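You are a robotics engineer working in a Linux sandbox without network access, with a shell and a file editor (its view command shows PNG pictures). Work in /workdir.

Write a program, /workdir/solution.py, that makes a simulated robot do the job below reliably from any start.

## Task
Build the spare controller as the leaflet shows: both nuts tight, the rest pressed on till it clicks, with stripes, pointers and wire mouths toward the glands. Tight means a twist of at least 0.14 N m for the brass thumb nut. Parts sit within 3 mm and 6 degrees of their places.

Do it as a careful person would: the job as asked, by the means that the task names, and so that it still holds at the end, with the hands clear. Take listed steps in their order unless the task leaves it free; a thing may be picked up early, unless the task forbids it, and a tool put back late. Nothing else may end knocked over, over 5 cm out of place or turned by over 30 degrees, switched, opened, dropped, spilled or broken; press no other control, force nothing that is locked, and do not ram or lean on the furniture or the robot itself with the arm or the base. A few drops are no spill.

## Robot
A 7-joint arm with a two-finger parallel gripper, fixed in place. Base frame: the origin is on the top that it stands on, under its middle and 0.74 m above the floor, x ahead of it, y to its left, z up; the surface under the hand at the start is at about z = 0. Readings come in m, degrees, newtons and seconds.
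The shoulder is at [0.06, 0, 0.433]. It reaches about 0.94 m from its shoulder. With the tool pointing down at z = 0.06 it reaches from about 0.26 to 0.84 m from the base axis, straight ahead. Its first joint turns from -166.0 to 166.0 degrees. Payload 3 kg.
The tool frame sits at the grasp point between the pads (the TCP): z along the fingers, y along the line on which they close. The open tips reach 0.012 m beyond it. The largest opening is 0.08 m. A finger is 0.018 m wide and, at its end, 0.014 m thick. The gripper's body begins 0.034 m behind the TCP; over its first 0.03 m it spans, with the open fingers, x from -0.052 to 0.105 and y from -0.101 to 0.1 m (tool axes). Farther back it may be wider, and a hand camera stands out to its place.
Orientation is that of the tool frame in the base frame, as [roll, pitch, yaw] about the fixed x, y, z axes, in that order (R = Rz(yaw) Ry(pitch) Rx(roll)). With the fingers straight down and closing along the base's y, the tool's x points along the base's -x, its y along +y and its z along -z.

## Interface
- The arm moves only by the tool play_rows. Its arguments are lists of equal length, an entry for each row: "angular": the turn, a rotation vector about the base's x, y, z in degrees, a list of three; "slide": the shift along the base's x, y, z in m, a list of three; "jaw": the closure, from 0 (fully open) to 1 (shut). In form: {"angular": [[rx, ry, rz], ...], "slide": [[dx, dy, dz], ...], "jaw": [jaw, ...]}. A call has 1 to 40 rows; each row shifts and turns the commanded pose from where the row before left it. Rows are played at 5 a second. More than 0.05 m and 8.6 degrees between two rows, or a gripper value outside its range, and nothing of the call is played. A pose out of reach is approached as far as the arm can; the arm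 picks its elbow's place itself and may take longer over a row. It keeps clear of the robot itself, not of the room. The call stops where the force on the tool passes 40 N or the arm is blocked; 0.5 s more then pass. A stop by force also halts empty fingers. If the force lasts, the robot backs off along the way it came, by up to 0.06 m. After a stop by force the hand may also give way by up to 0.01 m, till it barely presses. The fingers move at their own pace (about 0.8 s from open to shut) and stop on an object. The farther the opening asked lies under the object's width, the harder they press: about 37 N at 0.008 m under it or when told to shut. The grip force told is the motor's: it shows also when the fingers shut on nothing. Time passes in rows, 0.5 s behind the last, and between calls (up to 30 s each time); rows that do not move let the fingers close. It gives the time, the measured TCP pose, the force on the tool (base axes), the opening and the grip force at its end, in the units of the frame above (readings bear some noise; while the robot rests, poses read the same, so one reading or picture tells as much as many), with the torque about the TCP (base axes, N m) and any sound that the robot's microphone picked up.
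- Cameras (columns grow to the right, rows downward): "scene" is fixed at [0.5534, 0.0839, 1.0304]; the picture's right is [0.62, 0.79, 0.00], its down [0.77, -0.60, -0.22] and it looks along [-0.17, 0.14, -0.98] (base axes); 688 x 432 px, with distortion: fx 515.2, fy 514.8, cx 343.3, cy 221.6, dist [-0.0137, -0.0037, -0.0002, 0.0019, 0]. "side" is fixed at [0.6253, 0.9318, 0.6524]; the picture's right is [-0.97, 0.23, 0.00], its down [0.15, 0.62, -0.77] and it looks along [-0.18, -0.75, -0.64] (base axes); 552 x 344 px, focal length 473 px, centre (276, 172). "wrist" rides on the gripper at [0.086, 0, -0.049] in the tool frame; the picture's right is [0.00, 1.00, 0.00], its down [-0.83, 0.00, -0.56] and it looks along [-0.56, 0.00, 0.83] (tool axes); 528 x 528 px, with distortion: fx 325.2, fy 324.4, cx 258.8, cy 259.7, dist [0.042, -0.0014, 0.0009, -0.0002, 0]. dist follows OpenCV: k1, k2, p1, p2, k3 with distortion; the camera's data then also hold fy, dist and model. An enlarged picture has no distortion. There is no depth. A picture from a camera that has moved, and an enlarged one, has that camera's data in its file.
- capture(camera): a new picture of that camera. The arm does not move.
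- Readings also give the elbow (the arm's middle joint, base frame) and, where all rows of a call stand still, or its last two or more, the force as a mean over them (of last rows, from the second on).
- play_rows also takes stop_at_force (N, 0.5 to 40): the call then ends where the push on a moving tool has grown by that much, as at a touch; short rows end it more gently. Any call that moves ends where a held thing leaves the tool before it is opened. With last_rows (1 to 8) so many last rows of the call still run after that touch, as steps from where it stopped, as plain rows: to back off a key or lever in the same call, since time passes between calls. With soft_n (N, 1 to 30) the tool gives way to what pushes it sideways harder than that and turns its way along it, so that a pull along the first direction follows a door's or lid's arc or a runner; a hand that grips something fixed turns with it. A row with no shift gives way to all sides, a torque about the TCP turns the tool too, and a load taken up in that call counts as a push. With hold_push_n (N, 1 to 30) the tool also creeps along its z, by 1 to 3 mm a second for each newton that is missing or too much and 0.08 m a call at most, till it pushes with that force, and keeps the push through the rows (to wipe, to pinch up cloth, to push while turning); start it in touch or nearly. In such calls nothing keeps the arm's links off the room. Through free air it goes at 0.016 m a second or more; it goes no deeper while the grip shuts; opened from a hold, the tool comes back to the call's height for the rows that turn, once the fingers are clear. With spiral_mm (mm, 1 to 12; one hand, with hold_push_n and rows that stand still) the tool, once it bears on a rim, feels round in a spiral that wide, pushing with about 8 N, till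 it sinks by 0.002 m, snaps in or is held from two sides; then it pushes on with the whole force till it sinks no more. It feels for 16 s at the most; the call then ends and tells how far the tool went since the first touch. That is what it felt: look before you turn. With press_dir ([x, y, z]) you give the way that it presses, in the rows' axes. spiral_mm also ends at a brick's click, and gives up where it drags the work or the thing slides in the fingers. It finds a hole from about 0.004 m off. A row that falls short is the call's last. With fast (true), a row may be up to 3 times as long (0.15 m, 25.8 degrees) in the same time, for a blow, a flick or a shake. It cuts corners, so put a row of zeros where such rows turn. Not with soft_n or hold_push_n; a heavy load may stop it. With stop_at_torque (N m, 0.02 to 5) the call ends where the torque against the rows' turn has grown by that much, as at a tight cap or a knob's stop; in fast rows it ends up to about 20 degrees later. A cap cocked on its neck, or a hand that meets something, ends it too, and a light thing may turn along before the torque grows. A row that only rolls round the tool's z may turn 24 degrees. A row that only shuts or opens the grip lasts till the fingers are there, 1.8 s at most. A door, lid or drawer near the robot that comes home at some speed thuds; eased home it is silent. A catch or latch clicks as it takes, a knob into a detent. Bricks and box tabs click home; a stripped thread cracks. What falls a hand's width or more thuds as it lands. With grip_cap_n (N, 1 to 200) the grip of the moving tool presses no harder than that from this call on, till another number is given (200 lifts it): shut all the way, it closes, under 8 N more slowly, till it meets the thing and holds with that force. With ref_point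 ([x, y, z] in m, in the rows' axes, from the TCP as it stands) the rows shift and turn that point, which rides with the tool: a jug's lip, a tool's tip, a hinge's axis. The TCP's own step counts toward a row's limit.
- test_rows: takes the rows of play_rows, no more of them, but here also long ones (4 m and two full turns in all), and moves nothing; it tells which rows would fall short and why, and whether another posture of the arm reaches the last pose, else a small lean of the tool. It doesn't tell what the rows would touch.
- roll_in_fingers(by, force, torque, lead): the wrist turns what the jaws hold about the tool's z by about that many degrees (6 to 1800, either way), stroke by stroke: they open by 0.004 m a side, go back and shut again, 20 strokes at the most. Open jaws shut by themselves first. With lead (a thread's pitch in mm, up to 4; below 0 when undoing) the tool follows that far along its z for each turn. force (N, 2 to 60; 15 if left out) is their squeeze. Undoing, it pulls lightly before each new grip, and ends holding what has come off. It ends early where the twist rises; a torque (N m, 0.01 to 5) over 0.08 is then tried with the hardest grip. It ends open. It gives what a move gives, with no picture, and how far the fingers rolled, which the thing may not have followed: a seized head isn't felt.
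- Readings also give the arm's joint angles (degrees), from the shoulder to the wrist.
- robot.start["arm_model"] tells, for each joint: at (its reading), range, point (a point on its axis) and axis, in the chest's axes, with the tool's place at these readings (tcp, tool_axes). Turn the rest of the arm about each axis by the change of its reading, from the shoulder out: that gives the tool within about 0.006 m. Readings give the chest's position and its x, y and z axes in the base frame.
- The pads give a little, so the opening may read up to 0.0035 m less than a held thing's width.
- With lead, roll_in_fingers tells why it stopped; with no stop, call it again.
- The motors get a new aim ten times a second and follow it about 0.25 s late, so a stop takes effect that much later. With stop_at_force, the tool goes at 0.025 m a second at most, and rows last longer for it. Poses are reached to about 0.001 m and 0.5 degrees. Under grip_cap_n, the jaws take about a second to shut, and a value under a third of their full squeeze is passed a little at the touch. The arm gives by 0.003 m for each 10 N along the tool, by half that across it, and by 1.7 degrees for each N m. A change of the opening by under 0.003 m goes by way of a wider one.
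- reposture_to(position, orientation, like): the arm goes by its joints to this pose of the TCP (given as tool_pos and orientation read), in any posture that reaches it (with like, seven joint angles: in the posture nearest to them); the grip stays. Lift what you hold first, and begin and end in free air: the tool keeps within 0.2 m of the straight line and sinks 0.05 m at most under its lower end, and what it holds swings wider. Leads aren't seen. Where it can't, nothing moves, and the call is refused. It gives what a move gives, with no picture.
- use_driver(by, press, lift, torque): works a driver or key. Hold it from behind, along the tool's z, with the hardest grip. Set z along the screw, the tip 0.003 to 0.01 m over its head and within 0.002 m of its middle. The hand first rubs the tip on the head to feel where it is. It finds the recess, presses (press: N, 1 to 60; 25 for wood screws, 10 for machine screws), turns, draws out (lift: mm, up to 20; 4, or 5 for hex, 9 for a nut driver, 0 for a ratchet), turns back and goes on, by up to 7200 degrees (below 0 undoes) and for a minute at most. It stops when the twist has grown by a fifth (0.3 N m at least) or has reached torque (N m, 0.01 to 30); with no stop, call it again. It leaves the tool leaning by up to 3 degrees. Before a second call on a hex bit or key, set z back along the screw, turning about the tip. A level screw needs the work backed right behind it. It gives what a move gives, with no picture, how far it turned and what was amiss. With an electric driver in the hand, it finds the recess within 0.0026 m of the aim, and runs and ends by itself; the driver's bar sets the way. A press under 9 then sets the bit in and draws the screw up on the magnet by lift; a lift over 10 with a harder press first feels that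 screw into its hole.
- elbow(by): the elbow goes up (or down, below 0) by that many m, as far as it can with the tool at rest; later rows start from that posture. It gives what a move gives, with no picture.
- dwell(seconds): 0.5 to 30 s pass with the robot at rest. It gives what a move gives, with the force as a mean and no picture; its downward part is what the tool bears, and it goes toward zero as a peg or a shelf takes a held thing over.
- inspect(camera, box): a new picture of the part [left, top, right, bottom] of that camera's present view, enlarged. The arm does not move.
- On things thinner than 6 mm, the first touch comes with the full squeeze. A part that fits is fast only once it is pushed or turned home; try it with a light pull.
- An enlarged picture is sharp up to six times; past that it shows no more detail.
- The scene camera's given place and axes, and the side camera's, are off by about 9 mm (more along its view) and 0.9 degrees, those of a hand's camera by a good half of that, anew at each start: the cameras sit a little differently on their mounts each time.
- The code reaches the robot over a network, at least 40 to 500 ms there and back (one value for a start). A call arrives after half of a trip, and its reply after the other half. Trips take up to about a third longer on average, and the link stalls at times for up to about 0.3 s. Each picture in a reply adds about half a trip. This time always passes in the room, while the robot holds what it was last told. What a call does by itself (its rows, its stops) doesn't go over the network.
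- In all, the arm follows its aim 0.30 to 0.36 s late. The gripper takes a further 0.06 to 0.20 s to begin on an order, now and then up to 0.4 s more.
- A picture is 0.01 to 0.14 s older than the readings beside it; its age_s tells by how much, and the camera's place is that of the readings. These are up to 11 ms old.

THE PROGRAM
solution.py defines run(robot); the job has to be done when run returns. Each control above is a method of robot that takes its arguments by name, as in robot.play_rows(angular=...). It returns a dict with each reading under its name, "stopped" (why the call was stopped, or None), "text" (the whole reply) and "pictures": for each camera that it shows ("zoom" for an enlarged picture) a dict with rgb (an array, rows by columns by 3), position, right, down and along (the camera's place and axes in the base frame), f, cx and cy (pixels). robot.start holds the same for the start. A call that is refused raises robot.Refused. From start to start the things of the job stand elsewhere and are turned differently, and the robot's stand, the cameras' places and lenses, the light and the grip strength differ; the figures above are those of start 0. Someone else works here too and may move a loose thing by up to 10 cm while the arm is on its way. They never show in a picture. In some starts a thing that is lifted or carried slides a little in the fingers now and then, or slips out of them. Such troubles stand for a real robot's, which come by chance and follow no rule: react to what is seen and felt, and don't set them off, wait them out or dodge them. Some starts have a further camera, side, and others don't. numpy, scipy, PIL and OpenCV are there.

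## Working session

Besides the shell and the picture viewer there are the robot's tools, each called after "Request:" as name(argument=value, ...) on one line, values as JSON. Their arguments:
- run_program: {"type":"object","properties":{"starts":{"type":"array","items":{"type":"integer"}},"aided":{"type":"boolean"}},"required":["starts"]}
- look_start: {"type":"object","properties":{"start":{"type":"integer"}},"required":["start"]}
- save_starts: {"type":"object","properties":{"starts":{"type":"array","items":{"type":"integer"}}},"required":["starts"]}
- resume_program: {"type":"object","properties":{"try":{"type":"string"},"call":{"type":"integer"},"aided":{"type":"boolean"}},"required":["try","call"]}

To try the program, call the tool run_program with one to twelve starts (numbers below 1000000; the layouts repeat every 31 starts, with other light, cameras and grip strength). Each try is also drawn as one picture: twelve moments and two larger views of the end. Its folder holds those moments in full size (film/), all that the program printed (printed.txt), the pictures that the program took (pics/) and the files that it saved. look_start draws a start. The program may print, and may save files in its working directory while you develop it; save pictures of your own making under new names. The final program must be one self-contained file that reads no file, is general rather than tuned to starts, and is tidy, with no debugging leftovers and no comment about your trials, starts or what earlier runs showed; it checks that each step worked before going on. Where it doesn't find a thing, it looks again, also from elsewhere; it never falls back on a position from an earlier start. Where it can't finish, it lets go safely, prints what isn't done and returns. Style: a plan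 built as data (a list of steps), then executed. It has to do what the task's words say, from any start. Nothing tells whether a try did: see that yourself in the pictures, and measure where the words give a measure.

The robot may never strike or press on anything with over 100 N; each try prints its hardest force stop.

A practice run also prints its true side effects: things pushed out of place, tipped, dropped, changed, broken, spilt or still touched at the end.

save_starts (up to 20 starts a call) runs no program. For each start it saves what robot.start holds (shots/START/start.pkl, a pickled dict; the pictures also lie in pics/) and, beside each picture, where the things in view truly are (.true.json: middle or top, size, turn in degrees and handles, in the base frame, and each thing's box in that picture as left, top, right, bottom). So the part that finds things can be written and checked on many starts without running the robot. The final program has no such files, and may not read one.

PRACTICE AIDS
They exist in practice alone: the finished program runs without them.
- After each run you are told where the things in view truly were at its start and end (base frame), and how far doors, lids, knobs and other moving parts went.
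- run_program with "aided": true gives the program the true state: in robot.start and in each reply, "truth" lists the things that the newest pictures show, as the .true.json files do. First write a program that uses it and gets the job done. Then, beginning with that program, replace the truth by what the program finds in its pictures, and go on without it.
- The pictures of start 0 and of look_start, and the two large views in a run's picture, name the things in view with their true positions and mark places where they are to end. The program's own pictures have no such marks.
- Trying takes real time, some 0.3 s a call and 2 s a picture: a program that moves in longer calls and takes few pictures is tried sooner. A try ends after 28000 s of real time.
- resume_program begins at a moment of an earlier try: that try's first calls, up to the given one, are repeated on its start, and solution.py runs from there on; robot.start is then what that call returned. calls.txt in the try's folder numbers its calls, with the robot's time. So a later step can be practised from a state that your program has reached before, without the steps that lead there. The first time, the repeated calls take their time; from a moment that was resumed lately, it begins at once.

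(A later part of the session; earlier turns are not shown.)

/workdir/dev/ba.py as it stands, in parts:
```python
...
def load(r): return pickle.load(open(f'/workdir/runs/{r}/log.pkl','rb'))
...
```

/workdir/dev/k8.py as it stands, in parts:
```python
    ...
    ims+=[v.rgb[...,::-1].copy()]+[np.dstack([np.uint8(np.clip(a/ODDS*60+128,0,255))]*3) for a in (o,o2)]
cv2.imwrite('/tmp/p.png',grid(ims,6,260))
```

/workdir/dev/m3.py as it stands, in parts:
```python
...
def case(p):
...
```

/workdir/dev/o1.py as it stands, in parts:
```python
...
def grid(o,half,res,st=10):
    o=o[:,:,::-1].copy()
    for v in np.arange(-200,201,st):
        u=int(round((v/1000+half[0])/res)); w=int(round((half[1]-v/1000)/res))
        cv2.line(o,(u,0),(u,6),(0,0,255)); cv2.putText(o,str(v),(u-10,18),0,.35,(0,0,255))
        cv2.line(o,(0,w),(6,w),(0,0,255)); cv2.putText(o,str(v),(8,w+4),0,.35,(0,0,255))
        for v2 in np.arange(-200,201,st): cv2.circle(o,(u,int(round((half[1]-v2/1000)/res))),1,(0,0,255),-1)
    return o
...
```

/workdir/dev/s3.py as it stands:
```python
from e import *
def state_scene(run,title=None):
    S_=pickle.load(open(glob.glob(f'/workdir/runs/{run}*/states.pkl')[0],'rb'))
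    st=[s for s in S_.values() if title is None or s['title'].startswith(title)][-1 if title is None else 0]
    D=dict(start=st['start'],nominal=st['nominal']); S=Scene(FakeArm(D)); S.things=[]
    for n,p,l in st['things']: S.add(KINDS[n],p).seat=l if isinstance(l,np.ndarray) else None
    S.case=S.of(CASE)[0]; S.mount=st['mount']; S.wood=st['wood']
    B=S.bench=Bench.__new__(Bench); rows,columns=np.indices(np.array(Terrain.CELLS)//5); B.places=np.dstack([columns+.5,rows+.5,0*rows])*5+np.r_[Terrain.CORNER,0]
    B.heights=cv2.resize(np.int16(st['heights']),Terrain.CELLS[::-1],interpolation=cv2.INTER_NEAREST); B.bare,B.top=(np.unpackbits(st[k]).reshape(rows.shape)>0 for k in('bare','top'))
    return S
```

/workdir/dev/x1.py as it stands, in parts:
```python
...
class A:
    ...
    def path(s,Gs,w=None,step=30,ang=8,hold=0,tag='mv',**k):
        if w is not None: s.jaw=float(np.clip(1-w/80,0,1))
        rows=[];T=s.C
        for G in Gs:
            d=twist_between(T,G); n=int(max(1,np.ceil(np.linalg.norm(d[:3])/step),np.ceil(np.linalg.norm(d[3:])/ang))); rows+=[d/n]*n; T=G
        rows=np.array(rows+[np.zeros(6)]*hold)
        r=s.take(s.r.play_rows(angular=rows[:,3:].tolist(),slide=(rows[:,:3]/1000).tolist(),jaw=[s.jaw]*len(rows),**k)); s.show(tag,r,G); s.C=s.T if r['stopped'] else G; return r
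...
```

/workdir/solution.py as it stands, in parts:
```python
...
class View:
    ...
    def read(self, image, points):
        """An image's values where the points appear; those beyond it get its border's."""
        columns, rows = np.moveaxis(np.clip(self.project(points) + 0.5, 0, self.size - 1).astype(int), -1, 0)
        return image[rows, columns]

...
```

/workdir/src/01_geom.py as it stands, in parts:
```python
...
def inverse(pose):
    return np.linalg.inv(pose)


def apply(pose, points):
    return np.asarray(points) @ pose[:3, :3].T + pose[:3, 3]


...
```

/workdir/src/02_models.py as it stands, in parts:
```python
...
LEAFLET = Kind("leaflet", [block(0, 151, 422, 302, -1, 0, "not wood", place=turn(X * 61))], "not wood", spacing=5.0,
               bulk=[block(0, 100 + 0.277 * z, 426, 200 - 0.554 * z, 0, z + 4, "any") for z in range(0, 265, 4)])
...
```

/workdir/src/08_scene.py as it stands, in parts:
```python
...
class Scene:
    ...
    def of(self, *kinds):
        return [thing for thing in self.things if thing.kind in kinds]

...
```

```bash
cd /workdir && sed -n 70,120p dev/hook.py | cut -c1-260; cat dev/probe.py; grep -h -o "stopped in row [0-9]*: [a-zA-Z ]*[0-9]* *N*" runs/0{3,4}*/full.txt | sed 's/row [0-9]*//' | sort | uniq -c
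```

```text
wrap(globals(),'calibrate',lambda r,p,v,n: note('calibrate',round(r[2],3),twist_between(n,r[1]).round(1),round(heading(r[0][:3,0]),1)))
wrap(globals(),'find_loose',lambda r,k,*a: note('flat',k.name,round(r[1],2),versus(k,r[0])))
LAST={}
wrap(globals(),'likeness',lambda r,*a: LAST.__setitem__('like',r))
wrap(globals(),'fit_edges',lambda r,*a,**k: LAST.__setitem__('fit',r))
wrap(globals(),'find_part',lambda r,*a,**k: LAST.__setitem__('part',r and round(r[0].support,2)))
def studied(r,s,place,paint): note('study',paint,place.round(),r and f"{r.kind.name} {r.centre.round()} t{angle(r.pose[:3,2],Z):.0f} {versus(r.kind,r.pose)} like {LAST['like'][paint]:.2f}",'sup',LAST.pop('part',None))
wrap(Scene,'study',studied)
def conf(f):
    def g(s,t):
        p=t.pose
        try: f(s,t)
        finally: note('confirm',t.kind.name,twist_between(p,LAST['fit'][0]).round(1),round(LAST['fit'][1].mean(),2),round(LAST['like'][t.kind.paint],2),versus(t.kind,t.pose))
    return g
Scene.confirm=conf(Scene.confirm)
def held(r,s):
    h=s.arm.load; k=h.kind; note('hold',k.name,'moved',twist_between(h.pose@shift(k.centre),r[0]@shift(k.centre)).round(1),round(r[1],2),f'lean {Hold(k,r[0]).lean:.0f}',versus(k,s.arm.pose@r[0]))
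wrap(Scene,'measure_hold',held)
wrap(globals(),'fit_seated',lambda r,k,seat,v,o: (note if r[1] and in_seat(k,r[0],seat) else say)('seated',k.name,len(v),r[1],twist_between(seat,r[0]).round(1),round(LAST['fit'][1].mean(),2),round(LAST['like'][k.paint],2),versus(k,r[0]),'click' if JOB.arm.clic
wrap(Job,'enter',lambda r,s,seat,w: (note if r else say)('enter',s.arm.load.kind.name,r,twist_between(seat@inverse(s.arm.load.pose),s.arm.pose).round(1)))
def gf(r,s,t,*a): note('grasp',t.kind.name,t.centre.round(),f'{r.cost:.1f}',r.cost<np.inf and f"lean {r.hold.lean:.0f} w {r.hold.width:.0f} bite {r.hold.bite:.1f} spare {r.spare} {'ROUGH' if r.hold.rough else ''}")
wrap(Planner,'grasp_for',gf)
wrap(Planner,'next_move',lambda r,*a: note('move',r[0]))
wrap(Scene,'take_stock',lambda r,s: say('stock lacking',[k.name for k in s.lacking()],resource.getrusage(0).ru_maxrss//1000,'MB'))
def perf(f):
    def g(s,st):
        global RESUME
        if RESUME:
            if st.title!=RESUME['title']: return True
            restore(RESUME); RESUME=None
        if ONLY and ONLY[0]<=0: return True
        if ONLY: ONLY[0]-=1
        if s.scene.bench: STATES[SPY.n]=state(st.title)
        note('STEP',st.title,f'{SPY.t:.0f}'); r=f(s,st); dump(); return r
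    return g
Job.perform=perf(Job.perform)
_init=Job.__init__
def init(s,robot):
    global JOB; JOB=s; _init(s,robot)
Job.__init__=init
_run=run
def run(robot):
    global SPY,START
    SPY=Spy(robot); START={k:v for k,v in robot.start.items() if k not in('pictures','truth')}; t0=time.time(); c0=time.process_time()
    if RESUME:
        START=RESUME['start']; SPY.start={**robot.start,'arm_model':START['arm_model'],'chest position':START['chest position'],'pictures':{'wrist':START['lens']}}
    else: START['lens']={**robot.start['pictures']['wrist'],'rgb':np.zeros((528,528,0))}
    try: _run(SPY)
    except Enough: say('TIME LIMIT')
    except Exception: say(traceback.format_exc()[-1200:])
    finally: say('end',len(LOG),'pictures',round(time.time()-t0),'s real',round(time.process_time()-c0),'s cpu',resource.getrusage(0).ru_maxrss//1000,'MB'); dump()
# probe.py START body.py : solution + START constant + body
import sys,pickle,base64,zlib,subprocess,numpy as np
st=pickle.load(open(f'/workdir/shots/{sys.argv[1]}/start.pkl','rb')); st.pop('truth',None)
st['pictures']={'wrist':{**st['pictures']['wrist'],'rgb':np.zeros((528,528,0))}}
open('/tmp/pr.py','w').write(f"\nimport base64,zlib,pickle\nnp.set_printoptions(precision=1,suppress=True,linewidth=200)\nSTART=pickle.loads(zlib.decompress(base64.b64decode({base64.b64encode(zlib.compress(pickle.dumps(st)))!r})))\n")
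subprocess.run(['./mk','/tmp/pr.py',sys.argv[2]],cwd='/workdir')
    367 stopped in : it sank and bears again
    844 stopped in : the force on the tool changed by as much as was asked
      3 stopped in : the force on the tool passed its limit at 40 N
     24 stopped in : the held thing left the tool
    152 stopped in : the torque grew by the amount asked
```

```bash
cd /workdir; cmp solution.py keep/solution_048.py && echo same; grep -B4 -A2 "passed its limit at 40" runs/0{2,3,4}*/full.txt | cut -c1-230 | head -80
```

```text
same
runs/024_start34/full.txt-373 935 pick/come_down 9 {'stop_at_force': 5} [258.1 381.6  98.3] F[-0.7, 0.1, 0.0] w34.1 out of reach, approached as far as the arm can: row 4 (row 4: joint 3, 7 at its end (1 is at the shoulder); short 
runs/024_start34/full.txt-374 937 recover/go 5  [257.7 380.8 161.5] F[-0.1, -0.1, -0.3] w34.1 
runs/024_start34/full.txt-375 943 recover/go 25  [332.7 483.5 368.6] F[0.5, -0.3, -0.8] w34.1 mean force: [0.18, 0.02, 0.03]
runs/024_start34/full.txt-376 944 recover/go elbow {'by': 0.3} [332.9 483.3 368.2] F[-1.1, 0.0, 0.9] w34.1 out of reach, approached as far as the arm can: row 1
runs/024_start34/full.txt:378 947 recover/go 23  [299.9 597.8 426.3] F[0.3, -0.9, 0.1] w34.1 stopped in row 9: the force on the tool passed its limit at 40 N (the readings are from after the stop); the commanded pose is now the me
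runs/024_start34/full.txt->> GIVEN UP both capacitors
runs/024_start34/full.txt-379 950 recover/go 10  [299.7 596.9 565.3] F[-0.8, 0.2, -0.1] w34.1 
--
runs/034_start126/full.txt-548 1400 press_in/enter 13 {'stop_at_force': 4} [448.9 288.7  60.3] t6 F[0.5, 1.2, -0.8] w28.1 stopped in row 7: the force on the tool changed by as much as was asked; the commanded pose now lies on the 
runs/034_start126/full.txt-549 1417 press_in/enter 3 {'hold_push_n': 10, 'spiral_mm': 4, 'press_dir': [0, 0, -1]} [448.9 292.3  54.7] t6 F[-4.2, 1.2, 7.9] w28.1 the tool went since the first touch: [0.0001, 0.0036, -0.0053] ## J[3
runs/034_start126/full.txt->> enter fuse True [ 0.6  4.1  0.9 -0.2  0.4  0.3]
runs/034_start126/full.txt-550 1420 press_in 13 {'stop_at_force': 24} [449.  292.3  54.6] t6 F[1.5, 1.5, 0.5] w28.1 stopped in row 11: the force on the tool changed by as much as was asked; the commanded pose now lies on the row's
runs/034_start126/full.txt:551 1421 let_go 1 {'grip_cap_n': 200} [449.1 291.4  54.7] t6 F[-0.5, 0.1, -0.7] w34.1 stopped in row 1: the force on the tool passed its limit at 40 N (the readings are from after the stop); the commande
runs/034_start126/full.txt-552 1423 let_go 6  [449.4 290.9  78.2] t6 F[-0.1, 0.1, -1.1] w34.1  ## J[35, 34, 0, 132, -17, 18, -39] T[0.0, 0.02, 0.01] g0.1
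runs/034_start126/full.txt-553 1425 let_go 3  [449.2 291.3 113.6] t6 F[-0.6, 0.3, -0.3] w34.1  ## J[34, 29, 2, 134, -16, 21, -40] T[0.04, 0.01, -0.03] g0.0
--
runs/034_start126/full.txt->> confirm 3-way plug [-0.3 -0.4 -0.  -0.   0.  -0.2] 0.53 2.14 err [ 0.5 -0.4  0. ] yaw 0 tilt 90/90
runs/034_start126/full.txt-623 1595 pick/come_down 9 {'stop_at_force': 5} [549.  -22.7  42.5] t0 F[0.6, 0.4, -0.6] w35.9  ## J[1, 41, -2, 131, 10, 8, -10] T[-0.01, 0.0, 0.0] g0.1
runs/034_start126/full.txt->> settled [ 0.2   0.71 -1.03  0.1   0.2  -0.13]
runs/034_start126/full.txt-624 1600 pick 17 {'stop_at_force': 4} [549.4 -22.9  12.5] t0 F[0.0, -0.3, 0.9] w35.9  ## J[0, 46, -1, 129, 10, 6, -10] T[-0.05, 0.0, 0.0] g0.1
runs/034_start126/full.txt:625 1601 pick 1 {'grip_cap_n': 200} [549.3 -22.8  12.5] t0 F[-0.5, -0.7, 1.0] w26.2 stopped in row 1: the force on the tool passed its limit at 40 N (the readings are from after the stop); the commanded 
runs/034_start126/full.txt-626 1602 pick 3  [549.1 -23.2  24.4] t0 F[-0.6, -0.5, -0.5] w22.5  ## J[0, 44, -2, 130, 9, 7, -10] T[0.01, -0.03, 0.01] g36.1
runs/034_start126/full.txt-627 1604 pick 4  [548.6 -23.   72.9] t0 F[0.4, -0.1, -0.1] w22.5  ## J[2, 36, -3, 134, 9, 11, -10] T[0.0, -0.02, 0.02] g35.4
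--
runs/035_start127/full.txt->> move seat
runs/035_start127/full.txt-179 413 enter/come_down 12 {'stop_at_force': 5} [411.  335.7  59.3] t0 F[-0.3, 0.9, -1.3] w17.6  ## J[44, 38, 0, 134, 1, 9, 43] T[-0.02, 0.01, 0.02] g29.5
runs/035_start127/full.txt->> settled [-0.31 -0.59 -0.3   0.09  0.16 -0.16]
runs/035_start127/full.txt-180 414 enter 20 {'stop_at_force': 4} [411.5 335.9  56. ] t0 F[-0.2, -0.1, -1.1] w17.6 stopped in row 5: the force on the tool changed by as much as was asked; the commanded pose now lies on the row's li
runs/035_start127/full.txt:181 425 enter 3 {'hold_push_n': 10, 'spiral_mm': 4, 'press_dir': [0, 0, -1]} [409.6 335.2  42.3] t1 F[1.9, -0.2, -0.3] w17.6 the tool went since the first touch: [-0.0016, -0.001, 0.0] | stopped in row 3
runs/035_start127/full.txt->> enter circuit board True [-1.7 -1.1  0.2  0.9 -0.   0.3]
runs/035_start127/full.txt-182 426 let_go 1 {'grip_cap_n': 200} [409.5 335.3  42.2] t1 F[0.7, 0.4, -0.2] w25.5  ## J[43, 40, 1, 133, 1, 6, 42] T[-0.02, -0.03, -0.02] g0.1
```

```bash
cd /workdir && ./mk && python3 -c "import ast;ast.parse(open('solution.py').read())" && diff solution.py keep/solution_048.py; cp solution.py keep/solution_051.py; rm -rf keep/src_051; cp -r src keep/src_051; pkill -f 'python3 n[0-9].py'; free -m; df -h /workdir | tail -1
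```

```text
316d315
< ROOM_WALL = block(0, 848, 3000, 1000, 0, 1000, "any")  # behind the case, which is screwed to the table
319c318
<             + [block(94.2 * side, 0, 3.2, 129.8, 3, RIM, "any") for side in (-1, 1)] + [ROOM_WALL])
---
>             + [block(94.2 * side, 0, 3.2, 129.8, 3, RIM, "any") for side in (-1, 1)])
326c325,326
<                bulk=[block(0, 100 + 0.277 * z, 426, 200 - 0.554 * z, 0, z + 4, "any") for z in range(0, 265, 4)])
---
>                bulk=[block(0, 100 + 0.277 * z, 426, 200 - 0.554 * z, 0, z + 4, "any") for z in range(0, 265, 4)]
>                + [block(0, 684, 3000, 1000, 0, 1000, "any")])  # with the wall behind it
               total        used        free      shared  buff/cache   available
Mem:            3984         308        3733          13         132        3675
Swap:              0           0           0
/dev/vda        252G  5.4G   76G   7% /
```

Request:
run_program(starts=[190,200,170,172,173,174,175,176,178,179])

```text
start 190: the program ran to its end; ended at 1953 s after 794 calls; force stops 0; side effects: none; picture: runs/051_start190/film.png
truly, at the start (base frame, m): circuit board middle [0.122, 0.279, 0.013], turned -4.0 degrees; capacitor middle [0.457, 0.174, 0.011], turned 40.0 degrees; capacitor middle [0.462, 0.07, 0.011], turned -168.0 degrees; relay middle [0.395, 0.244, 0.017], turned -179.0 degrees; blade fuse middle [0.711, 0.258, 0.007], turned -128.0 degrees; two-way terminal plug middle [0.41, 0.146, 0.012], turned 136.0 degrees; three-way terminal plug middle [0.646, 0.225, 0.018], turned 66.0 degrees; four-way terminal plug middle [0.485, 0.369, 0.012], turned -154.0 degrees; control knob middle [0.136, 0.528, 0.009], turned 138.0 degrees; control knob middle [0.278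, 0.383, 0.009], turned 124.0 degrees; brass thumb nut middle [0.226, 0.162, 0.01], turned -132.0 degrees; brass thumb nut middle [0.371, 0.138, 0.01], turned -15.0 degrees; long parts holder middle [0.594, 0.232, 0.007], turned 14.0 degrees; short parts holder middle [0.6, 0.35, 0.007], turned 0.0 degrees
truly, at the end (base frame, m): circuit board middle [0.359, 0.286, 0.029], turned 0.0 degrees; capacitor middle [0.323, 0.319, 0.04], turned 0.0 degrees; capacitor middle [0.355, 0.319, 0.04], turned 0.0 degrees; relay middle [0.307, 0.284, 0.036], turned 0.0 degrees; blade fuse middle [0.397, 0.286, 0.034], turned 0.0 degrees; two-way terminal plug middle [0.31, 0.25, 0.032], turned 0.0 degrees; three-way terminal plug middle [0.347, 0.249, 0.032], turned 0.0 degrees; four-way terminal plug middle [0.392, 0.25, 0.031], turned 0.0 degrees; control knob middle [0.393, 0.32, 0.035], turned 0.0 degrees; control knob middle [0.425, 0.32, 0.035], turned -2.0 degrees; brass thumb nut middle [0.288, 0.321, 0.027], turned 179.0 degrees; brass thumb nut middle [0.432, 0.271, 0.027], turned -45.0 degrees; leaflet middle [0.385, 0.528, 0.133], turned 4.0 degrees
both capacitors: the capacitor isn't in its place
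relay: the relay has slipped out of the fingers
four-way plug: the 4-way plug wasn't caught by the fingers
both knobs: the knob wasn't caught by the fingers
The controller is built.

start 200: the program ran to its end; ended at 2176 s after 860 calls; force stops 0; side effects: none; picture: runs/051_start200/film.png
truly, at the start (base frame, m): circuit board middle [0.225, 0.091, 0.013], turned -40.0 degrees; capacitor middle [0.554, -0.247, 0.011], turned -77.0 degrees; capacitor middle [0.77, -0.095, 0.011], turned -42.0 degrees; relay middle [0.59, 0.03, 0.009], turned -176.0 degrees; blade fuse middle [0.797, -0.271, 0.004], turned 166.0 degrees; two-way terminal plug middle [0.481, -0.239, 0.012], turned 154.0 degrees; three-way terminal plug middle [0.31, -0.144, 0.012], turned 50.0 degrees; four-way terminal plug middle [0.506, -0.017, 0.02], turned -167.0 degrees; control knob middle [0.453, -0.11, 0.009], turned -64.0 degrees; control knob middle [0.373, -0.072, 0.009], turned 89.0 degrees; brass thumb nut middle [0.286, 0.175, 0.01], turned -158.0 degrees; brass thumb nut middle [0.497, -0.201, 0.01], turned 159.0 degrees; long parts holder middle [0.626, -0.18, 0.007], turned -45.0 degrees
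truly, at the end (base frame, m): circuit board middle [0.457, 0.017, 0.029], turned -45.0 degrees; capacitor middle [0.477, 0.043, 0.04], turned -45.0 degrees; capacitor middle [0.819, 0.013, 0.011], turned -40.0 degrees; relay middle [0.59, 0.03, 0.009], turned -176.0 degrees; blade fuse middle [0.797, -0.271, 0.004], turned 166.0 degrees; two-way terminal plug middle [0.481, -0.239, 0.012], turned 154.0 degrees; three-way terminal plug middle [0.31, -0.144, 0.012], turned 50.0 degrees; four-way terminal plug middle [0.372, -0.287, 0.012], turned -180.0 degrees; control knob middle [0.453, -0.11, 0.009], turned -64.0 degrees; control knob middle [0.373, -0.072, 0.009], turned 89.0 degrees; brass thumb nut middle [0.431, 0.094, 0.027], turned -16.0 degrees; brass thumb nut middle [0.497, -0.043, 0.027], turned 124.0 degrees; leaflet middle [0.635, 0.197, 0.133], turned -45.0 degrees; long parts holder middle [0.626, -0.18, 0.007], turned -45.0 degrees; short parts holder middle [0.706, -0.083, 0.007], turned -53.0 degrees
both capacitors: the capacitor has slipped out of the fingers
both capacitors: the arm can't get there
both capacitors: the arm can't get there
both capacitors: the arm can't get there
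both capacitors: the capacitor has slipped out of the fingers
both capacitors: the capacitor has slipped out of the fingers
both capacitors: the capacitor leaves the fingers no room
both capacitors: the capacitor leaves the fingers no room
both capacitors: the capacitor leaves the fingers no room
both capacitors: the capacitor leaves the fingers no room
both capacitors: the capacitor leaves the fingers no room
both capacitors: the capacitor leaves the fingers no room
both capacitors: the capacitor leaves the fingers no room
both capacitors: the capacitor leaves the fingers no room
Not done: both capacitors; relay; fuse; two-way plug; three-way plug; four-way plug; both knobs; last check

start 170: the program ran to its end; ended at 1446 s after 658 calls; force stops 0; side effects: none; picture: runs/051_start170/film.png
truly, at the start (base frame, m): circuit board middle [0.659, 0.338, 0.013], turned -110.0 degrees; capacitor middle [0.648, 0.025, 0.011], turned -169.0 degrees; capacitor middle [0.444, 0.137, 0.011], turned 38.0 degrees; relay middle [0.384, -0.101, 0.009], turned -55.0 degrees; blade fuse middle [0.562, 0.126, 0.012], turned 32.0 degrees; two-way terminal plug middle [0.225, 0.042, 0.012], turned 40.0 degrees; three-way terminal plug middle [0.472, -0.242, 0.012], turned -67.0 degrees; four-way terminal plug middle [0.319, -0.072, 0.018], turned -122.0 degrees; control knob middle [0.5, 0.241, 0.009], turned -10.0 degrees; control knob middle [0.789, 0.173, 0.009], turned -180.0 degrees; brass thumb nut middle [0.27, 0.009, 0.01], turned 30.0 degrees; brass thumb nut middle [0.755, 0.233, 0.01], turned 179.0 degrees; long parts holder middle [0.331, -0.028, 0.007], turned -133.0 degrees; short parts holder middle [0.413, -0.13, 0.007], turned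 -127.0 degrees; leaflet middle [0.724, -0.12, 0.133], turned -136.0 degrees
truly, at the end (base frame, m): circuit board middle [0.548, 0.075, 0.029], turned -135.0 degrees; capacitor middle [0.596, 0.076, 0.04], turned -135.0 degrees; capacitor middle [0.575, 0.054, 0.041], turned -135.0 degrees; relay middle [0.584, 0.113, 0.035], turned -135.0 degrees; blade fuse middle [0.521, 0.048, 0.034], turned 45.0 degrees; two-way terminal plug middle [0.558, 0.136, 0.031], turned -135.0 degrees; three-way terminal plug middle [0.532, 0.109, 0.031], turned -135.0 degrees; four-way terminal plug middle [0.501, 0.078, 0.031], turned -134.0 degrees; control knob middle [0.526, 0.004, 0.035], turned -133.0 degrees; control knob middle [0.548, 0.027, 0.035], turned -134.0 degrees; brass thumb nut middle [0.487, 0.033, 0.027], turned 9.0 degrees; brass thumb nut middle [0.624, 0.1, 0.027], turned 144.0 degrees; long parts holder middle [0.331, -0.028, 0.007], turned -133.0 degrees; short parts holder middle [0.412, -0.129, 0.007], turned -126.0 degrees; leaflet middle [0.724, -0.12, 0.133], turned -136.0 degrees
both nuts tight: the thumb nut wasn't caught by the fingers
both capacitors: the capacitor isn't where it was put
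The controller is built.

start 172: the program ran to its end; ended at 1513 s after 647 calls; force stops 0; side effects: none; picture: runs/051_start172/film.png
truly, at the start (base frame, m): circuit board middle [0.125, 0.358, 0.013], turned 15.0 degrees; capacitor middle [0.531, 0.214, 0.011], turned 114.0 degrees; capacitor middle [0.675, 0.228, 0.011], turned 126.0 degrees; relay middle [0.625, 0.367, 0.012], turned 177.0 degrees; blade fuse middle [0.618, 0.26, 0.004], turned -113.0 degrees; two-way terminal plug middle [0.483, 0.178, 0.012], turned -76.0 degrees; three-way terminal plug middle [0.47, 0.357, 0.02], turned -137.0 degrees; four-way terminal plug middle [0.752, 0.232, 0.012], turned 137.0 degrees; control knob middle [0.452, 0.446, 0.009], turned 33.0 degrees; control knob middle [0.383, 0.193, 0.009], turned -126.0 degrees; brass thumb nut middle [0.377, 0.438, 0.01], turned -136.0 degrees; brass thumb nut middle [0.464, 0.128, 0.01], turned -180.0 degrees
truly, at the end (base frame, m): circuit board middle [0.46, 0.335, 0.029], turned 0.0 degrees; capacitor middle [0.425, 0.368, 0.04], turned 0.0 degrees; capacitor middle [0.456, 0.368, 0.04], turned 0.0 degrees; relay middle [0.409, 0.334, 0.035], turned 0.0 degrees; blade fuse middle [0.499, 0.335, 0.033], turned 0.0 degrees; two-way terminal plug middle [0.41, 0.3, 0.031], turned 0.0 degrees; three-way terminal plug middle [0.449, 0.299, 0.031], turned 0.0 degrees; four-way terminal plug middle [0.493, 0.299, 0.031], turned 0.0 degrees; control knob middle [0.527, 0.369, 0.035], turned 1.0 degrees; control knob middle [0.495, 0.369, 0.035], turned 1.0 degrees; brass thumb nut middle [0.388, 0.371, 0.027], turned -132.0 degrees; brass thumb nut middle [0.532, 0.321, 0.027], turned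 121.0 degrees; leaflet middle [0.482, 0.589, 0.133], turned 0.0 degrees
four-way plug: the 4-way plug isn't where it was expected
The controller is built.

start 173: the program ran to its end; ended at 1351 s after 578 calls; force stops 0; side effects: none; picture: runs/051_start173/film.png
truly, at the start (base frame, m): circuit board middle [0.194, 0.297, 0.013], turned -75.0 degrees; capacitor middle [0.366, 0.234, 0.011], turned 172.0 degrees; capacitor middle [0.569, 0.389, 0.011], turned 122.0 degrees; relay middle [0.651, 0.175, 0.009], turned 58.0 degrees; blade fuse middle [0.371, 0.394, 0.004], turned -179.0 degrees; two-way terminal plug middle [0.533, 0.069, 0.012], turned -26.0 degrees; three-way terminal plug middle [0.736, 0.136, 0.012], turned 133.0 degrees; four-way terminal plug middle [0.867, 0.203, 0.012], turned 168.0 degrees; control knob middle [0.322, 0.167, 0.009], turned -157.0 degrees; control knob middle [0.314, 0.283, 0.009], turned 138.0 degrees; brass thumb nut middle [0.588, 0.146, 0.01], turned 38.0 degrees; brass thumb nut middle [0.482, 0.132, 0.01], turned -90.0 degrees; leaflet middle [0.51, 0.538, 0.133], turned 0.0 degrees; long parts holder middle [0.77, 0.265, 0.007], turned 0.0 degrees; short parts holder middle [0.75, 0.35, 0.007], turned 0.0 degrees
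truly, at the end (base frame, m): circuit board middle [0.51, 0.285, 0.029], turned 0.0 degrees; capacitor middle [0.475, 0.318, 0.04], turned 0.0 degrees; capacitor middle [0.506, 0.318, 0.04], turned 0.0 degrees; relay middle [0.458, 0.283, 0.035], turned 0.0 degrees; blade fuse middle [0.548, 0.285, 0.033], turned 0.0 degrees; two-way terminal plug middle [0.46, 0.249, 0.032], turned 0.0 degrees; three-way terminal plug middle [0.498, 0.249, 0.031], turned 0.0 degrees; four-way terminal plug middle [0.542, 0.249, 0.031], turned 0.0 degrees; control knob middle [0.544, 0.319, 0.035], turned 1.0 degrees; control knob middle [0.576, 0.319, 0.035], turned 0.0 degrees; brass thumb nut middle [0.582, 0.271, 0.027], turned -3.0 degrees; brass thumb nut middle [0.438, 0.321, 0.027], turned -129.0 degrees; leaflet middle [0.51, 0.538, 0.133], turned 0.0 degrees
The controller is built.

start 174: the program ran to its end; ended at 1518 s after 624 calls; force stops 0; side effects: none; picture: runs/051_start174/film.png
truly, at the start (base frame, m): circuit board middle [0.282, 0.024, 0.013], turned 115.0 degrees; capacitor middle [0.143, -0.508, 0.011], turned -32.0 degrees; capacitor middle [0.041, -0.629, 0.011], turned 84.0 degrees; relay middle [0.332, -0.767, 0.009], turned 164.0 degrees; blade fuse middle [0.114, -0.449, 0.004], turned -152.0 degrees; two-way terminal plug middle [0.404, -0.417, 0.012], turned 31.0 degrees; three-way terminal plug middle [0.126, -0.632, 0.012], turned 121.0 degrees; four-way terminal plug middle [0.46, -0.659, 0.012], turned -136.0 degrees; control knob middle [0.165, -0.357, 0.009], turned -152.0 degrees; control knob middle [0.298, -0.201, 0.009], turned -43.0 degrees; brass thumb nut middle [0.364, -0.386, 0.01], turned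 -142.0 degrees; brass thumb nut middle [0.359, -0.159, 0.01], turned -46.0 degrees; leaflet middle [0.544, -0.412, 0.133], turned -91.0 degrees
truly, at the end (base frame, m): circuit board middle [0.286, -0.36, 0.029], turned -90.0 degrees; capacitor middle [0.319, -0.356, 0.04], turned -90.0 degrees; capacitor middle [0.318, -0.324, 0.04], turned -90.0 degrees; relay middle [0.283, -0.308, 0.036], turned 90.0 degrees; blade fuse middle [0.286, -0.398, 0.033], turned -90.0 degrees; two-way terminal plug middle [0.25, -0.31, 0.032], turned -90.0 degrees; three-way terminal plug middle [0.249, -0.348, 0.031], turned -90.0 degrees; four-way terminal plug middle [0.25, -0.392, 0.031], turned -90.0 degrees; control knob middle [0.32, -0.426, 0.035], turned -90.0 degrees; control knob middle [0.32, -0.394, 0.035], turned -90.0 degrees; brass thumb nut middle [0.271, -0.432, 0.027], turned 169.0 degrees; brass thumb nut middle [0.321, -0.288, 0.027], turned -94.0 degrees; leaflet middle [0.544, -0.412, 0.133], turned -91.0 degrees; short parts holder middle [0.351, -0.6, 0.007], turned -90.0 degrees; long parts holder middle [0.265, -0.62, 0.007], turned -90.0 degrees
The controller is built.

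start 175: the program ran to its end; ended at 1466 s after 688 calls; force stops 0; side effects: none; picture: runs/051_start175/film.png
truly, at the start (base frame, m): circuit board middle [0.306, 0.336, 0.013], turned 19.0 degrees; capacitor middle [0.701, -0.311, 0.011], turned 149.0 degrees; capacitor middle [0.581, 0.008, 0.011], turned -165.0 degrees; relay middle [0.492, 0.021, 0.017], turned 120.0 degrees; blade fuse middle [0.247, 0.027, 0.004], turned 50.0 degrees; two-way terminal plug middle [0.44, -0.2, 0.012], turned 63.0 degrees; three-way terminal plug middle [0.553, -0.215, 0.012], turned 118.0 degrees; four-way terminal plug middle [0.801, -0.121, 0.012], turned -18.0 degrees; control knob middle [0.176, 0.088, 0.009], turned 173.0 degrees; control knob middle [0.331, 0.009, 0.009], turned 156.0 degrees; brass thumb nut middle [0.379, -0.23, 0.01], turned -79.0 degrees; brass thumb nut middle [0.433, -0.12, 0.01], turned 132.0 degrees; long parts holder middle [0.626, -0.18, 0.007], turned -45.0 degrees; short parts holder middle [0.672, -0.106, 0.007], turned -45.0 degrees; leaflet middle [0.641, 0.198, 0.133], turned -44.0 degrees
truly, at the end (base frame, m): circuit board middle [0.456, 0.018, 0.029], turned -45.0 degrees; capacitor middle [0.476, 0.044, 0.04], turned -45.0 degrees; capacitor middle [0.453, 0.067, 0.041], turned -45.0 degrees; relay middle [0.417, 0.053, 0.035], turned 135.0 degrees; blade fuse middle [0.482, -0.008, 0.033], turned -45.0 degrees; two-way terminal plug middle [0.395, 0.028, 0.032], turned -45.0 degrees; three-way terminal plug middle [0.422, 0.001, 0.031], turned -45.0 degrees; four-way terminal plug middle [0.453, -0.03, 0.031], turned -45.0 degrees; control knob middle [0.504, 0.018, 0.035], turned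 -44.0 degrees; control knob middle [0.526, -0.004, 0.035], turned -46.0 degrees; brass thumb nut middle [0.431, 0.094, 0.027], turned -119.0 degrees; brass thumb nut middle [0.497, -0.043, 0.027], turned 93.0 degrees; leaflet middle [0.641, 0.198, 0.133], turned -44.0 degrees; short parts holder middle [0.672, -0.106, 0.007], turned -45.0 degrees; long parts holder middle [0.626, -0.18, 0.007], turned -45.0 degrees
The controller is built.

start 176: the program ran to its end; ended at 1677 s after 680 calls; force stops 0; side effects: none; picture: runs/051_start176/film.png
truly, at the start (base frame, m): circuit board middle [0.742, 0.459, 0.013], turned -107.0 degrees; capacitor middle [0.376, 0.065, 0.011], turned -121.0 degrees; capacitor middle [0.624, 0.17, 0.019], turned 155.0 degrees; relay middle [0.671, 0.105, 0.009], turned 60.0 degrees; blade fuse middle [0.447, 0.014, 0.006], turned -136.0 degrees; two-way terminal plug middle [0.575, -0.11, 0.012], turned -76.0 degrees; three-way terminal plug middle [0.379, 0.119, 0.012], turned -118.0 degrees; four-way terminal plug middle [0.457, 0.28, 0.012], turned 22.0 degrees; control knob middle [0.456, 0.405, 0.009], turned 83.0 degrees; control knob middle [0.577, 0.354, 0.009], turned 149.0 degrees; brass thumb nut middle [0.414, 0.16, 0.01], turned -161.0 degrees; brass thumb nut middle [0.367, 0.178, 0.01], turned 122.0 degrees; short parts holder middle [0.495, 0.0, 0.007], turned -135.0 degrees; long parts holder middle [0.427, 0.042, 0.007], turned -137.0 degrees; leaflet middle [0.778, 0.037, 0.133], turned -140.0 degrees; pump casing middle [0.308, -0.216, 0.065], turned -135.0 degrees
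truly, at the end (base frame, m): circuit board middle [0.618, 0.215, 0.029], turned -135.0 degrees; capacitor middle [0.645, 0.195, 0.04], turned -135.0 degrees; capacitor middle [0.668, 0.218, 0.04], turned -135.0 degrees; relay middle [0.654, 0.254, 0.035], turned 45.0 degrees; blade fuse middle [0.591, 0.188, 0.033], turned -135.0 degrees; two-way terminal plug middle [0.628, 0.277, 0.032], turned -136.0 degrees; three-way terminal plug middle [0.601, 0.249, 0.031], turned -135.0 degrees; four-way terminal plug middle [0.57, 0.218, 0.031], turned -134.0 degrees; control knob middle [0.618, 0.167, 0.035], turned -136.0 degrees; control knob middle [0.596, 0.145, 0.035], turned -137.0 degrees; brass thumb nut middle [0.695, 0.241, 0.027], turned 152.0 degrees; brass thumb nut middle [0.558, 0.175, 0.027], turned 69.0 degrees; long parts holder middle [0.427, 0.042, 0.007], turned -137.0 degrees; short parts holder middle [0.495, 0.0, 0.007], turned -135.0 degrees; leaflet middle [0.778, 0.037, 0.133], turned -140.0 degrees
board onto the studs: the capacitor wasn't caught by the fingers
two-way plug: the 2-way plug has slipped out of the fingers
The controller is built.

start 178: the program ran to its end; ended at 1379 s after 595 calls; force stops 0; side effects: none; picture: runs/051_start178/film.png
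truly, at the start (base frame, m): circuit board middle [0.097, 0.401, 0.013], turned -133.0 degrees; capacitor middle [0.588, 0.132, 0.011], turned -159.0 degrees; capacitor middle [0.599, 0.225, 0.011], turned -29.0 degrees; relay middle [0.567, 0.403, 0.016], turned -85.0 degrees; blade fuse middle [0.372, 0.112, 0.004], turned -120.0 degrees; two-way terminal plug middle [0.74, 0.252, 0.012], turned -81.0 degrees; three-way terminal plug middle [0.377, 0.231, 0.012], turned 103.0 degrees; four-way terminal plug middle [0.635, 0.113, 0.012], turned -169.0 degrees; control knob middle [0.332, 0.3, 0.009], turned 138.0 degrees; control knob middle [0.402, 0.412, 0.009], turned 75.0 degrees; brass thumb nut middle [0.653, 0.162, 0.01], turned -101.0 degrees; brass thumb nut middle [0.663, 0.248, 0.01], turned 37.0 degrees; leaflet middle [0.488, 0.549, 0.133], turned -2.0 degrees
truly, at the end (base frame, m): circuit board middle [0.46, 0.335, 0.029], turned 0.0 degrees; capacitor middle [0.457, 0.368, 0.041], turned 0.0 degrees; capacitor middle [0.425, 0.369, 0.04], turned 0.0 degrees; relay middle [0.408, 0.334, 0.036], turned 0.0 degrees; blade fuse middle [0.499, 0.335, 0.033], turned 0.0 degrees; two-way terminal plug middle [0.41, 0.3, 0.032], turned 0.0 degrees; three-way terminal plug middle [0.449, 0.299, 0.031], turned 0.0 degrees; four-way terminal plug middle [0.493, 0.299, 0.031], turned 0.0 degrees; control knob middle [0.494, 0.369, 0.035], turned -1.0 degrees; control knob middle [0.526, 0.369, 0.035], turned 0.0 degrees; brass thumb nut middle [0.388, 0.371, 0.027], turned -71.0 degrees; brass thumb nut middle [0.532, 0.321, 0.027], turned 44.0 degrees; leaflet middle [0.488, 0.549, 0.133], turned -2.0 degrees
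relay: the relay has slipped out of the fingers
The controller is built.

start 179: the program ran to its end; ended at 3193 s after 1356 calls; force stops 0; side effects: none; picture: runs/051_start179/film.png
truly, at the start (base frame, m): circuit board middle [0.712, 0.358, 0.013], turned 176.0 degrees; capacitor middle [0.552, -0.029, 0.011], turned -83.0 degrees; capacitor middle [0.388, 0.221, 0.011], turned -125.0 degrees; relay middle [0.636, 0.076, 0.009], turned -167.0 degrees; blade fuse middle [0.325, 0.168, 0.004], turned -49.0 degrees; two-way terminal plug middle [0.322, 0.029, 0.012], turned 89.0 degrees; three-way terminal plug middle [0.551, 0.183, 0.02], turned 12.0 degrees; four-way terminal plug middle [0.322, -0.142, 0.012], turned 61.0 degrees; control knob middle [0.726, 0.155, 0.009], turned -75.0 degrees; control knob middle [0.561, 0.312, 0.009], turned -94.0 degrees; brass thumb nut middle [0.49, 0.365, 0.01], turned -86.0 degrees; brass thumb nut middle [0.45, 0.304, 0.01], turned -122.0 degrees; short parts holder middle [0.424, -0.071, 0.007], turned -135.0 degrees; leaflet middle [0.718, -0.046, 0.133], turned -137.0 degrees; long parts holder middle [0.35, -0.025, 0.007], turned -135.0 degrees; pump casing middle [0.237, -0.286, 0.065], turned -135.0 degrees
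truly, at the end (base frame, m): circuit board middle [0.548, 0.145, 0.029], turned -135.0 degrees; capacitor middle [0.598, 0.148, 0.04], turned -135.0 degrees; capacitor middle [0.574, 0.125, 0.04], turned -135.0 degrees; relay middle [0.583, 0.183, 0.035], turned 45.0 degrees; blade fuse middle [0.521, 0.119, 0.033], turned -135.0 degrees; two-way terminal plug middle [0.558, 0.206, 0.031], turned -135.0 degrees; three-way terminal plug middle [0.531, 0.18, 0.031], turned -135.0 degrees; four-way terminal plug middle [0.5, 0.149, 0.031], turned -135.0 degrees; control knob middle [0.548, 0.097, 0.035], turned -137.0 degrees; control knob middle [0.525, 0.075, 0.035], turned -136.0 degrees; brass thumb nut middle [0.624, 0.17, 0.027], turned -89.0 degrees; brass thumb nut middle [0.487, 0.104, 0.027], turned -156.0 degrees; long parts holder middle [0.35, -0.025, 0.007], turned -135.0 degrees; short parts holder middle [0.424, -0.071, 0.007], turned -135.0 degrees; leaflet middle [0.718, -0.046, 0.133], turned -137.0 degrees
four-way plug: the 4-way plug has slipped out of the fingers
four-way plug: the 4-way plug has slipped out of the fingers
four-way plug: the 4-way plug has slipped out of the fingers
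four-way plug: the 4-way plug isn't where it was expected
four-way plug: the 4-way plug isn't where it was expected
four-way plug: the 4-way plug isn't where it was expected
four-way plug: the 4-way plug has slipped out of the fingers
four-way plug: the 4-way plug has slipped out of the fingers
The controller is built.
```

View /workdir/runs/051_start200/film.png

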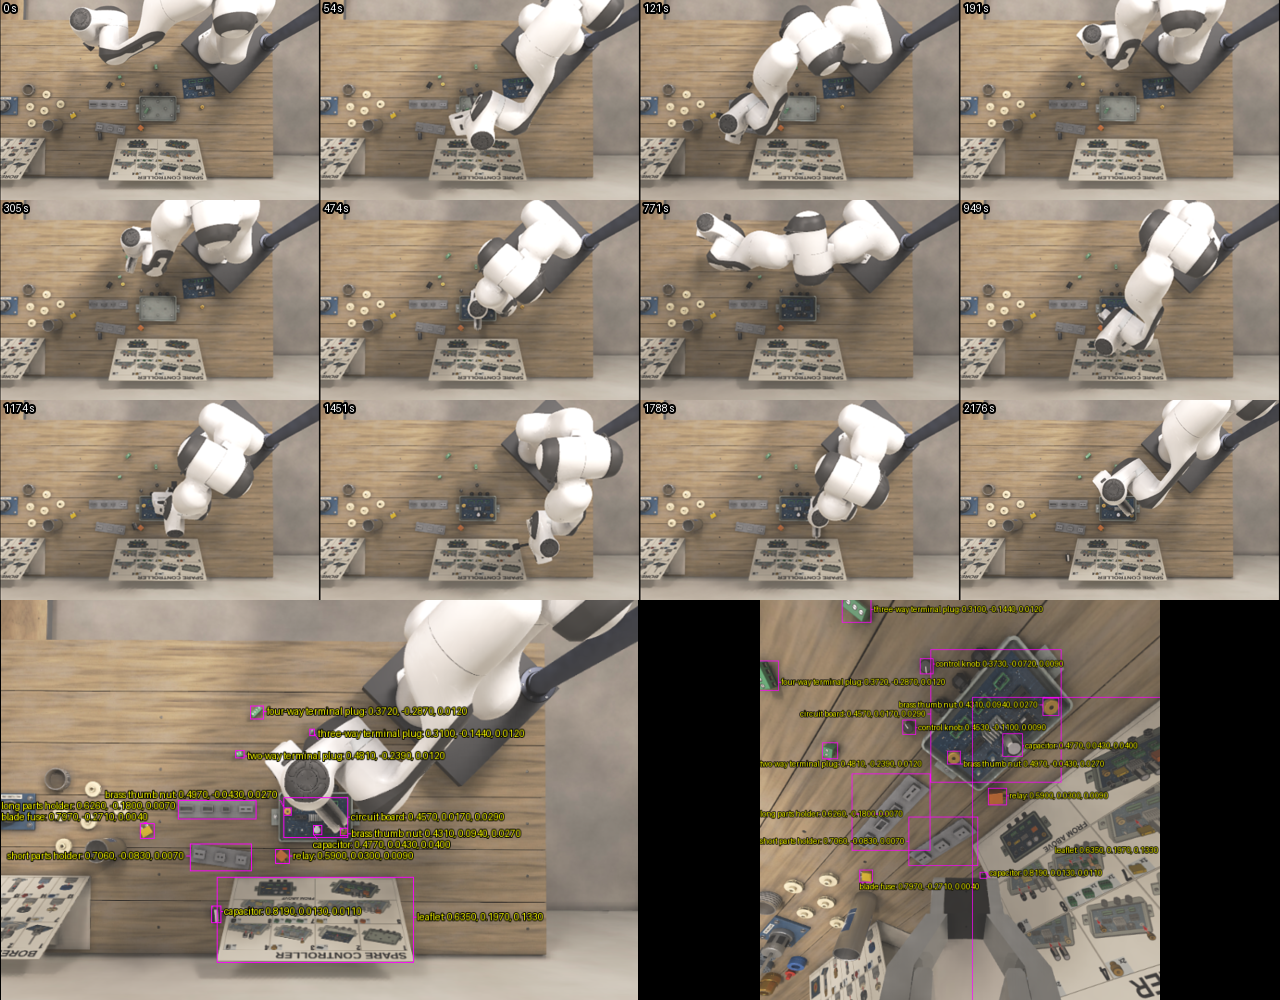

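```bash
cd /workdir && python3 - <<'E'
import glob,json,numpy as np,os
calls={int(l.split()[0]):l.split()[1] for l in open('runs/051_start200/calls.txt') if l[0].isdigit()}
for f in sorted(glob.glob('runs/051_start200/pics/*.json')):
    n=int(os.path.basename(f).split('_')[0])
    if not 230<n<560: continue
    j=json.load(open(f)); P=np.array(j['position'])*1000; R=np.array([j['right'],j['down'],j['along']])
    import cv2; h,w=cv2.imread(f[:-4]+'png').shape[:2]
    d=R.T@np.array([(w/2-j['cx'])/j['f'],(h/2-j['cy'])/j['f'],1]); T=P-d*(P[2]-10)/d[2]
    print(n,calls[n],os.path.basename(f)[4:8],P.round().astype(int),T[:2].round().astype(int),round(j['f']),end=' | ')
E
```

```text
233 562.0 zoom [396  76 152] [468   8] 334 | 245 611.5 zoom [441 117 250] [474  18] 538 | 247 619.6 zoom [ 382 -105  222] [461  33] 583 | 250 629.1 zoom [607   7 216] [430  21] 539 | 255 638.7 zoom [ 422 -167  133] [ 502 -200] 1617 | 265 663.1 zoom [449  21 151] [ 563 -123] 1230 | 301 766.2 zoom [ 620 -116  220] [482 -42] 2293 | 303 773.5 zoom [ 396 -175  206] [499 -25] 2034 | 308 784.3 zoom [366 235  83] [272 155] 1311 | 324 821.4 zoom [338 186 206] [339 335] 1011 | 326 832.5 zoom [376 418 233] [337 332] 900 | 328 837.0 zoom [200 334 208] [349 333] 1017 | 333 851.0 zoom [344 425  78] [348 315] 1352 | 349 909.2 zoom [ 341 -249  204] [ 414 -376] 1017 | 353 926.0 zoom [ 404 -485  224] [ 415 -370] 904 | 355 931.5 zoom [ 566 -358  191] [ 398 -372] 905 | 357 934.6 wris [ 460 -470  414] [ 399 -379] 325 | 359 939.2 wris [ 251 -378  396] [ 481 -238] 325 | 361 942.2 wris [ 359 -284  415] [ 419 -374] 325 | 363 946.5 wris [ 545 -297  398] [ 418 -537] 325 | 366 955.2 zoom [ 477 -328  134] [ 410 -383] 1622 | 378 981.8 zoom [491  33 150] [353 156] 1230 | 413 1081.9 zoom [552  17 219] [415  96] 2318 | 415 1087.5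 zoom [496 238 206] [418  70] 2058 | 418 1093.6 zoom [592  81 216] [425   5] 514 | 420 1096.9 zoom [ 382 -105  223] [466  42] 532 | 422 1101.0 zoom [389 140 221] [469   4] 551 | 424 1106.9 zoom [370  -8 251] [478  12] 515 | 427 1114.5 zoom [ 471 -265  124] [ 553 -244] 1087 | 436 1133.6 zoom [347 125 181] [399  85] 806 | 444 1157.2 zoom [342 127 179] [425  54] 795 | 455 1192.2 zoom [466 293 213] [334 370] 1011 | 457 1195.3 zoom [349 478 233] [338 358] 900 | 460 1200.2 zoom [219 300 212] [352 377] 1011 | 463 1207.2 zoom [817 -34 147] [775 -98] 1195 | 473 1234.4 zoom [415 141 209] [544  66] 1011 | 475 1244.9 wris [397 143 352] [635 150] 325 | 477 1248.6 wris [527 -85 352] [639 124] 325 | 479 1254.5 wris [671 134 353] [431 127] 325 | 481 1257.8 zoom [749 -20 206] [602 -19] 1011 | 484 1274.5 zoom [ 584 -179  192] [597  -9] 904 | 486 1280.3 zoom [502  45 226] [610  -4] 904 | 488 1285.4 wris [342 260 415] [337 368] 325 | 490 1289.7 wris [358 433 425] [248 425] 325 | 492 1295.4 wris [485 359 405] [211 352] 325 | 494 1298.7 wris [415 123 331] [405 579] 325 | 497 1306.1 zoom [389 449 125] [348 359] 1154 | 507 1334.5 zoom [322 -15 199] [352  25] 876 | 513 1352.1 zoom [297 -41 166] [435 109] 880 | 516 1366.7 zoom [414  -6 165] [500 162] 866 | 518 1369.2 zoom [435 -24 172] [518 132] 879 | 527 1391.5 zoom [402 -80 234] [487  66] 1719 | 529 1394.6 zoom [635  60 219] [442  42] 1518 | 534 1410.9 zoom [635  53 147] [611  -7] 1156 | 551 1462.4 zoom [414 309 223] [346 403] 904 | 553 1465.3 zoom [358 524 221] [345 408] 895 | 556 1474.4 zoom [195 352 190] [348 424] 909 | 558 1478.0 wris [439 356 416] [342 405] 325 | 
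```

```bash
cd /workdir/dev && export OMP_NUM_THREADS=1 && cat > n4.py <<'E'
from s3 import *
import json
S=state_scene('031_start107','board'); L=S.of(LEAFLET)[0]
fs=sorted(glob.glob('/workdir/runs/051_start200/pics/*.png'))
ims=[]
for f in fs[-8:]+[f for f in fs if 'wrist' in f][-4:]:
    im=cv2.resize(cv2.imread(f),(380,380)); cv2.putText(im,f[-13:],(3,14),0,.5,(0,255,255),1); ims.append(im)
cv2.imwrite('/tmp/p.png',grid(ims,4,380))
print('cap in leaflet frame',apply(inverse(L.pose),(819,13,11)),'in case frame',apply(inverse(S.case.pose),(819,13,11)))
E
python3 n4.py; ls ../runs/051_start200/pics/*.png | xargs -n1 basename | tr '\n' ' ' | sed 's/.png//g' | tail -c 1500
```

```text
cap in leaflet frame [258.55  93.81  11.  ] in case frame [259.78 253.53  11.  ]
247_zoom 250_zoom 255_zoom 265_zoom 301_zoom 303_zoom 308_zoom 324_zoom 326_zoom 328_zoom 333_zoom 349_zoom 353_zoom 355_zoom 357_wrist 359_wrist 361_wrist 363_wrist 366_zoom 378_zoom 413_zoom 415_zoom 418_zoom 420_zoom 422_zoom 424_zoom 427_zoom 436_zoom 444_zoom 455_zoom 457_zoom 460_zoom 463_zoom 473_zoom 475_wrist 477_wrist 479_wrist 481_zoom 484_zoom 486_zoom 488_wrist 490_wrist 492_wrist 494_wrist 497_zoom 507_zoom 513_zoom 516_zoom 518_zoom 527_zoom 529_zoom 534_zoom 551_zoom 553_zoom 556_zoom 558_wrist 560_wrist 562_wrist 564_wrist 568_zoom 577_zoom 579_zoom 586_zoom 589_zoom 595_zoom 604_zoom 606_zoom 610_zoom 614_zoom 622_zoom 624_zoom 631_zoom 705_zoom 707_zoom 711_zoom 714_wrist 716_wrist 719_wrist 722_wrist 724_wrist 726_wrist 728_wrist 731_zoom 741_zoom 743_wrist 746_wrist 748_wrist 750_zoom 752_zoom 755_zoom 760_zoom 767_zoom 774_zoom 777_zoom 784_zoom 787_zoom 789_zoom 791_zoom 795_zoom 798_zoom 801_zoom 803_wrist 805_wrist 807_wrist 810_zoom 812_zoom 814_zoom 816_wrist 818_wrist 821_wrist 824_wrist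 826_zoom 828_zoom 830_zoom 832_wrist 834_wrist 836_wrist 839_wrist 841_zoom 843_zoom 845_zoom 847_wrist 849_wrist 851_wrist 853_wrist 855_zoom 857_zoom 860_zoom 862_wrist 864_wrist 866_wrist 868_wrist 870_zoom 872_zoom 874_zoom 876_wrist 878_wrist 880_wrist 882_wrist 884_zoom 886_zoom 888_zoom 890_wrist 892_wrist 894_wrist 896_wrist 899_zoom 901_zoom 903_zoom 905_wrist 907_wrist 910_wrist 912_wrist 914_zoom 916_zoom 918_zoom 920_wrist 922_wrist 925_wrist 927_wrist 
```

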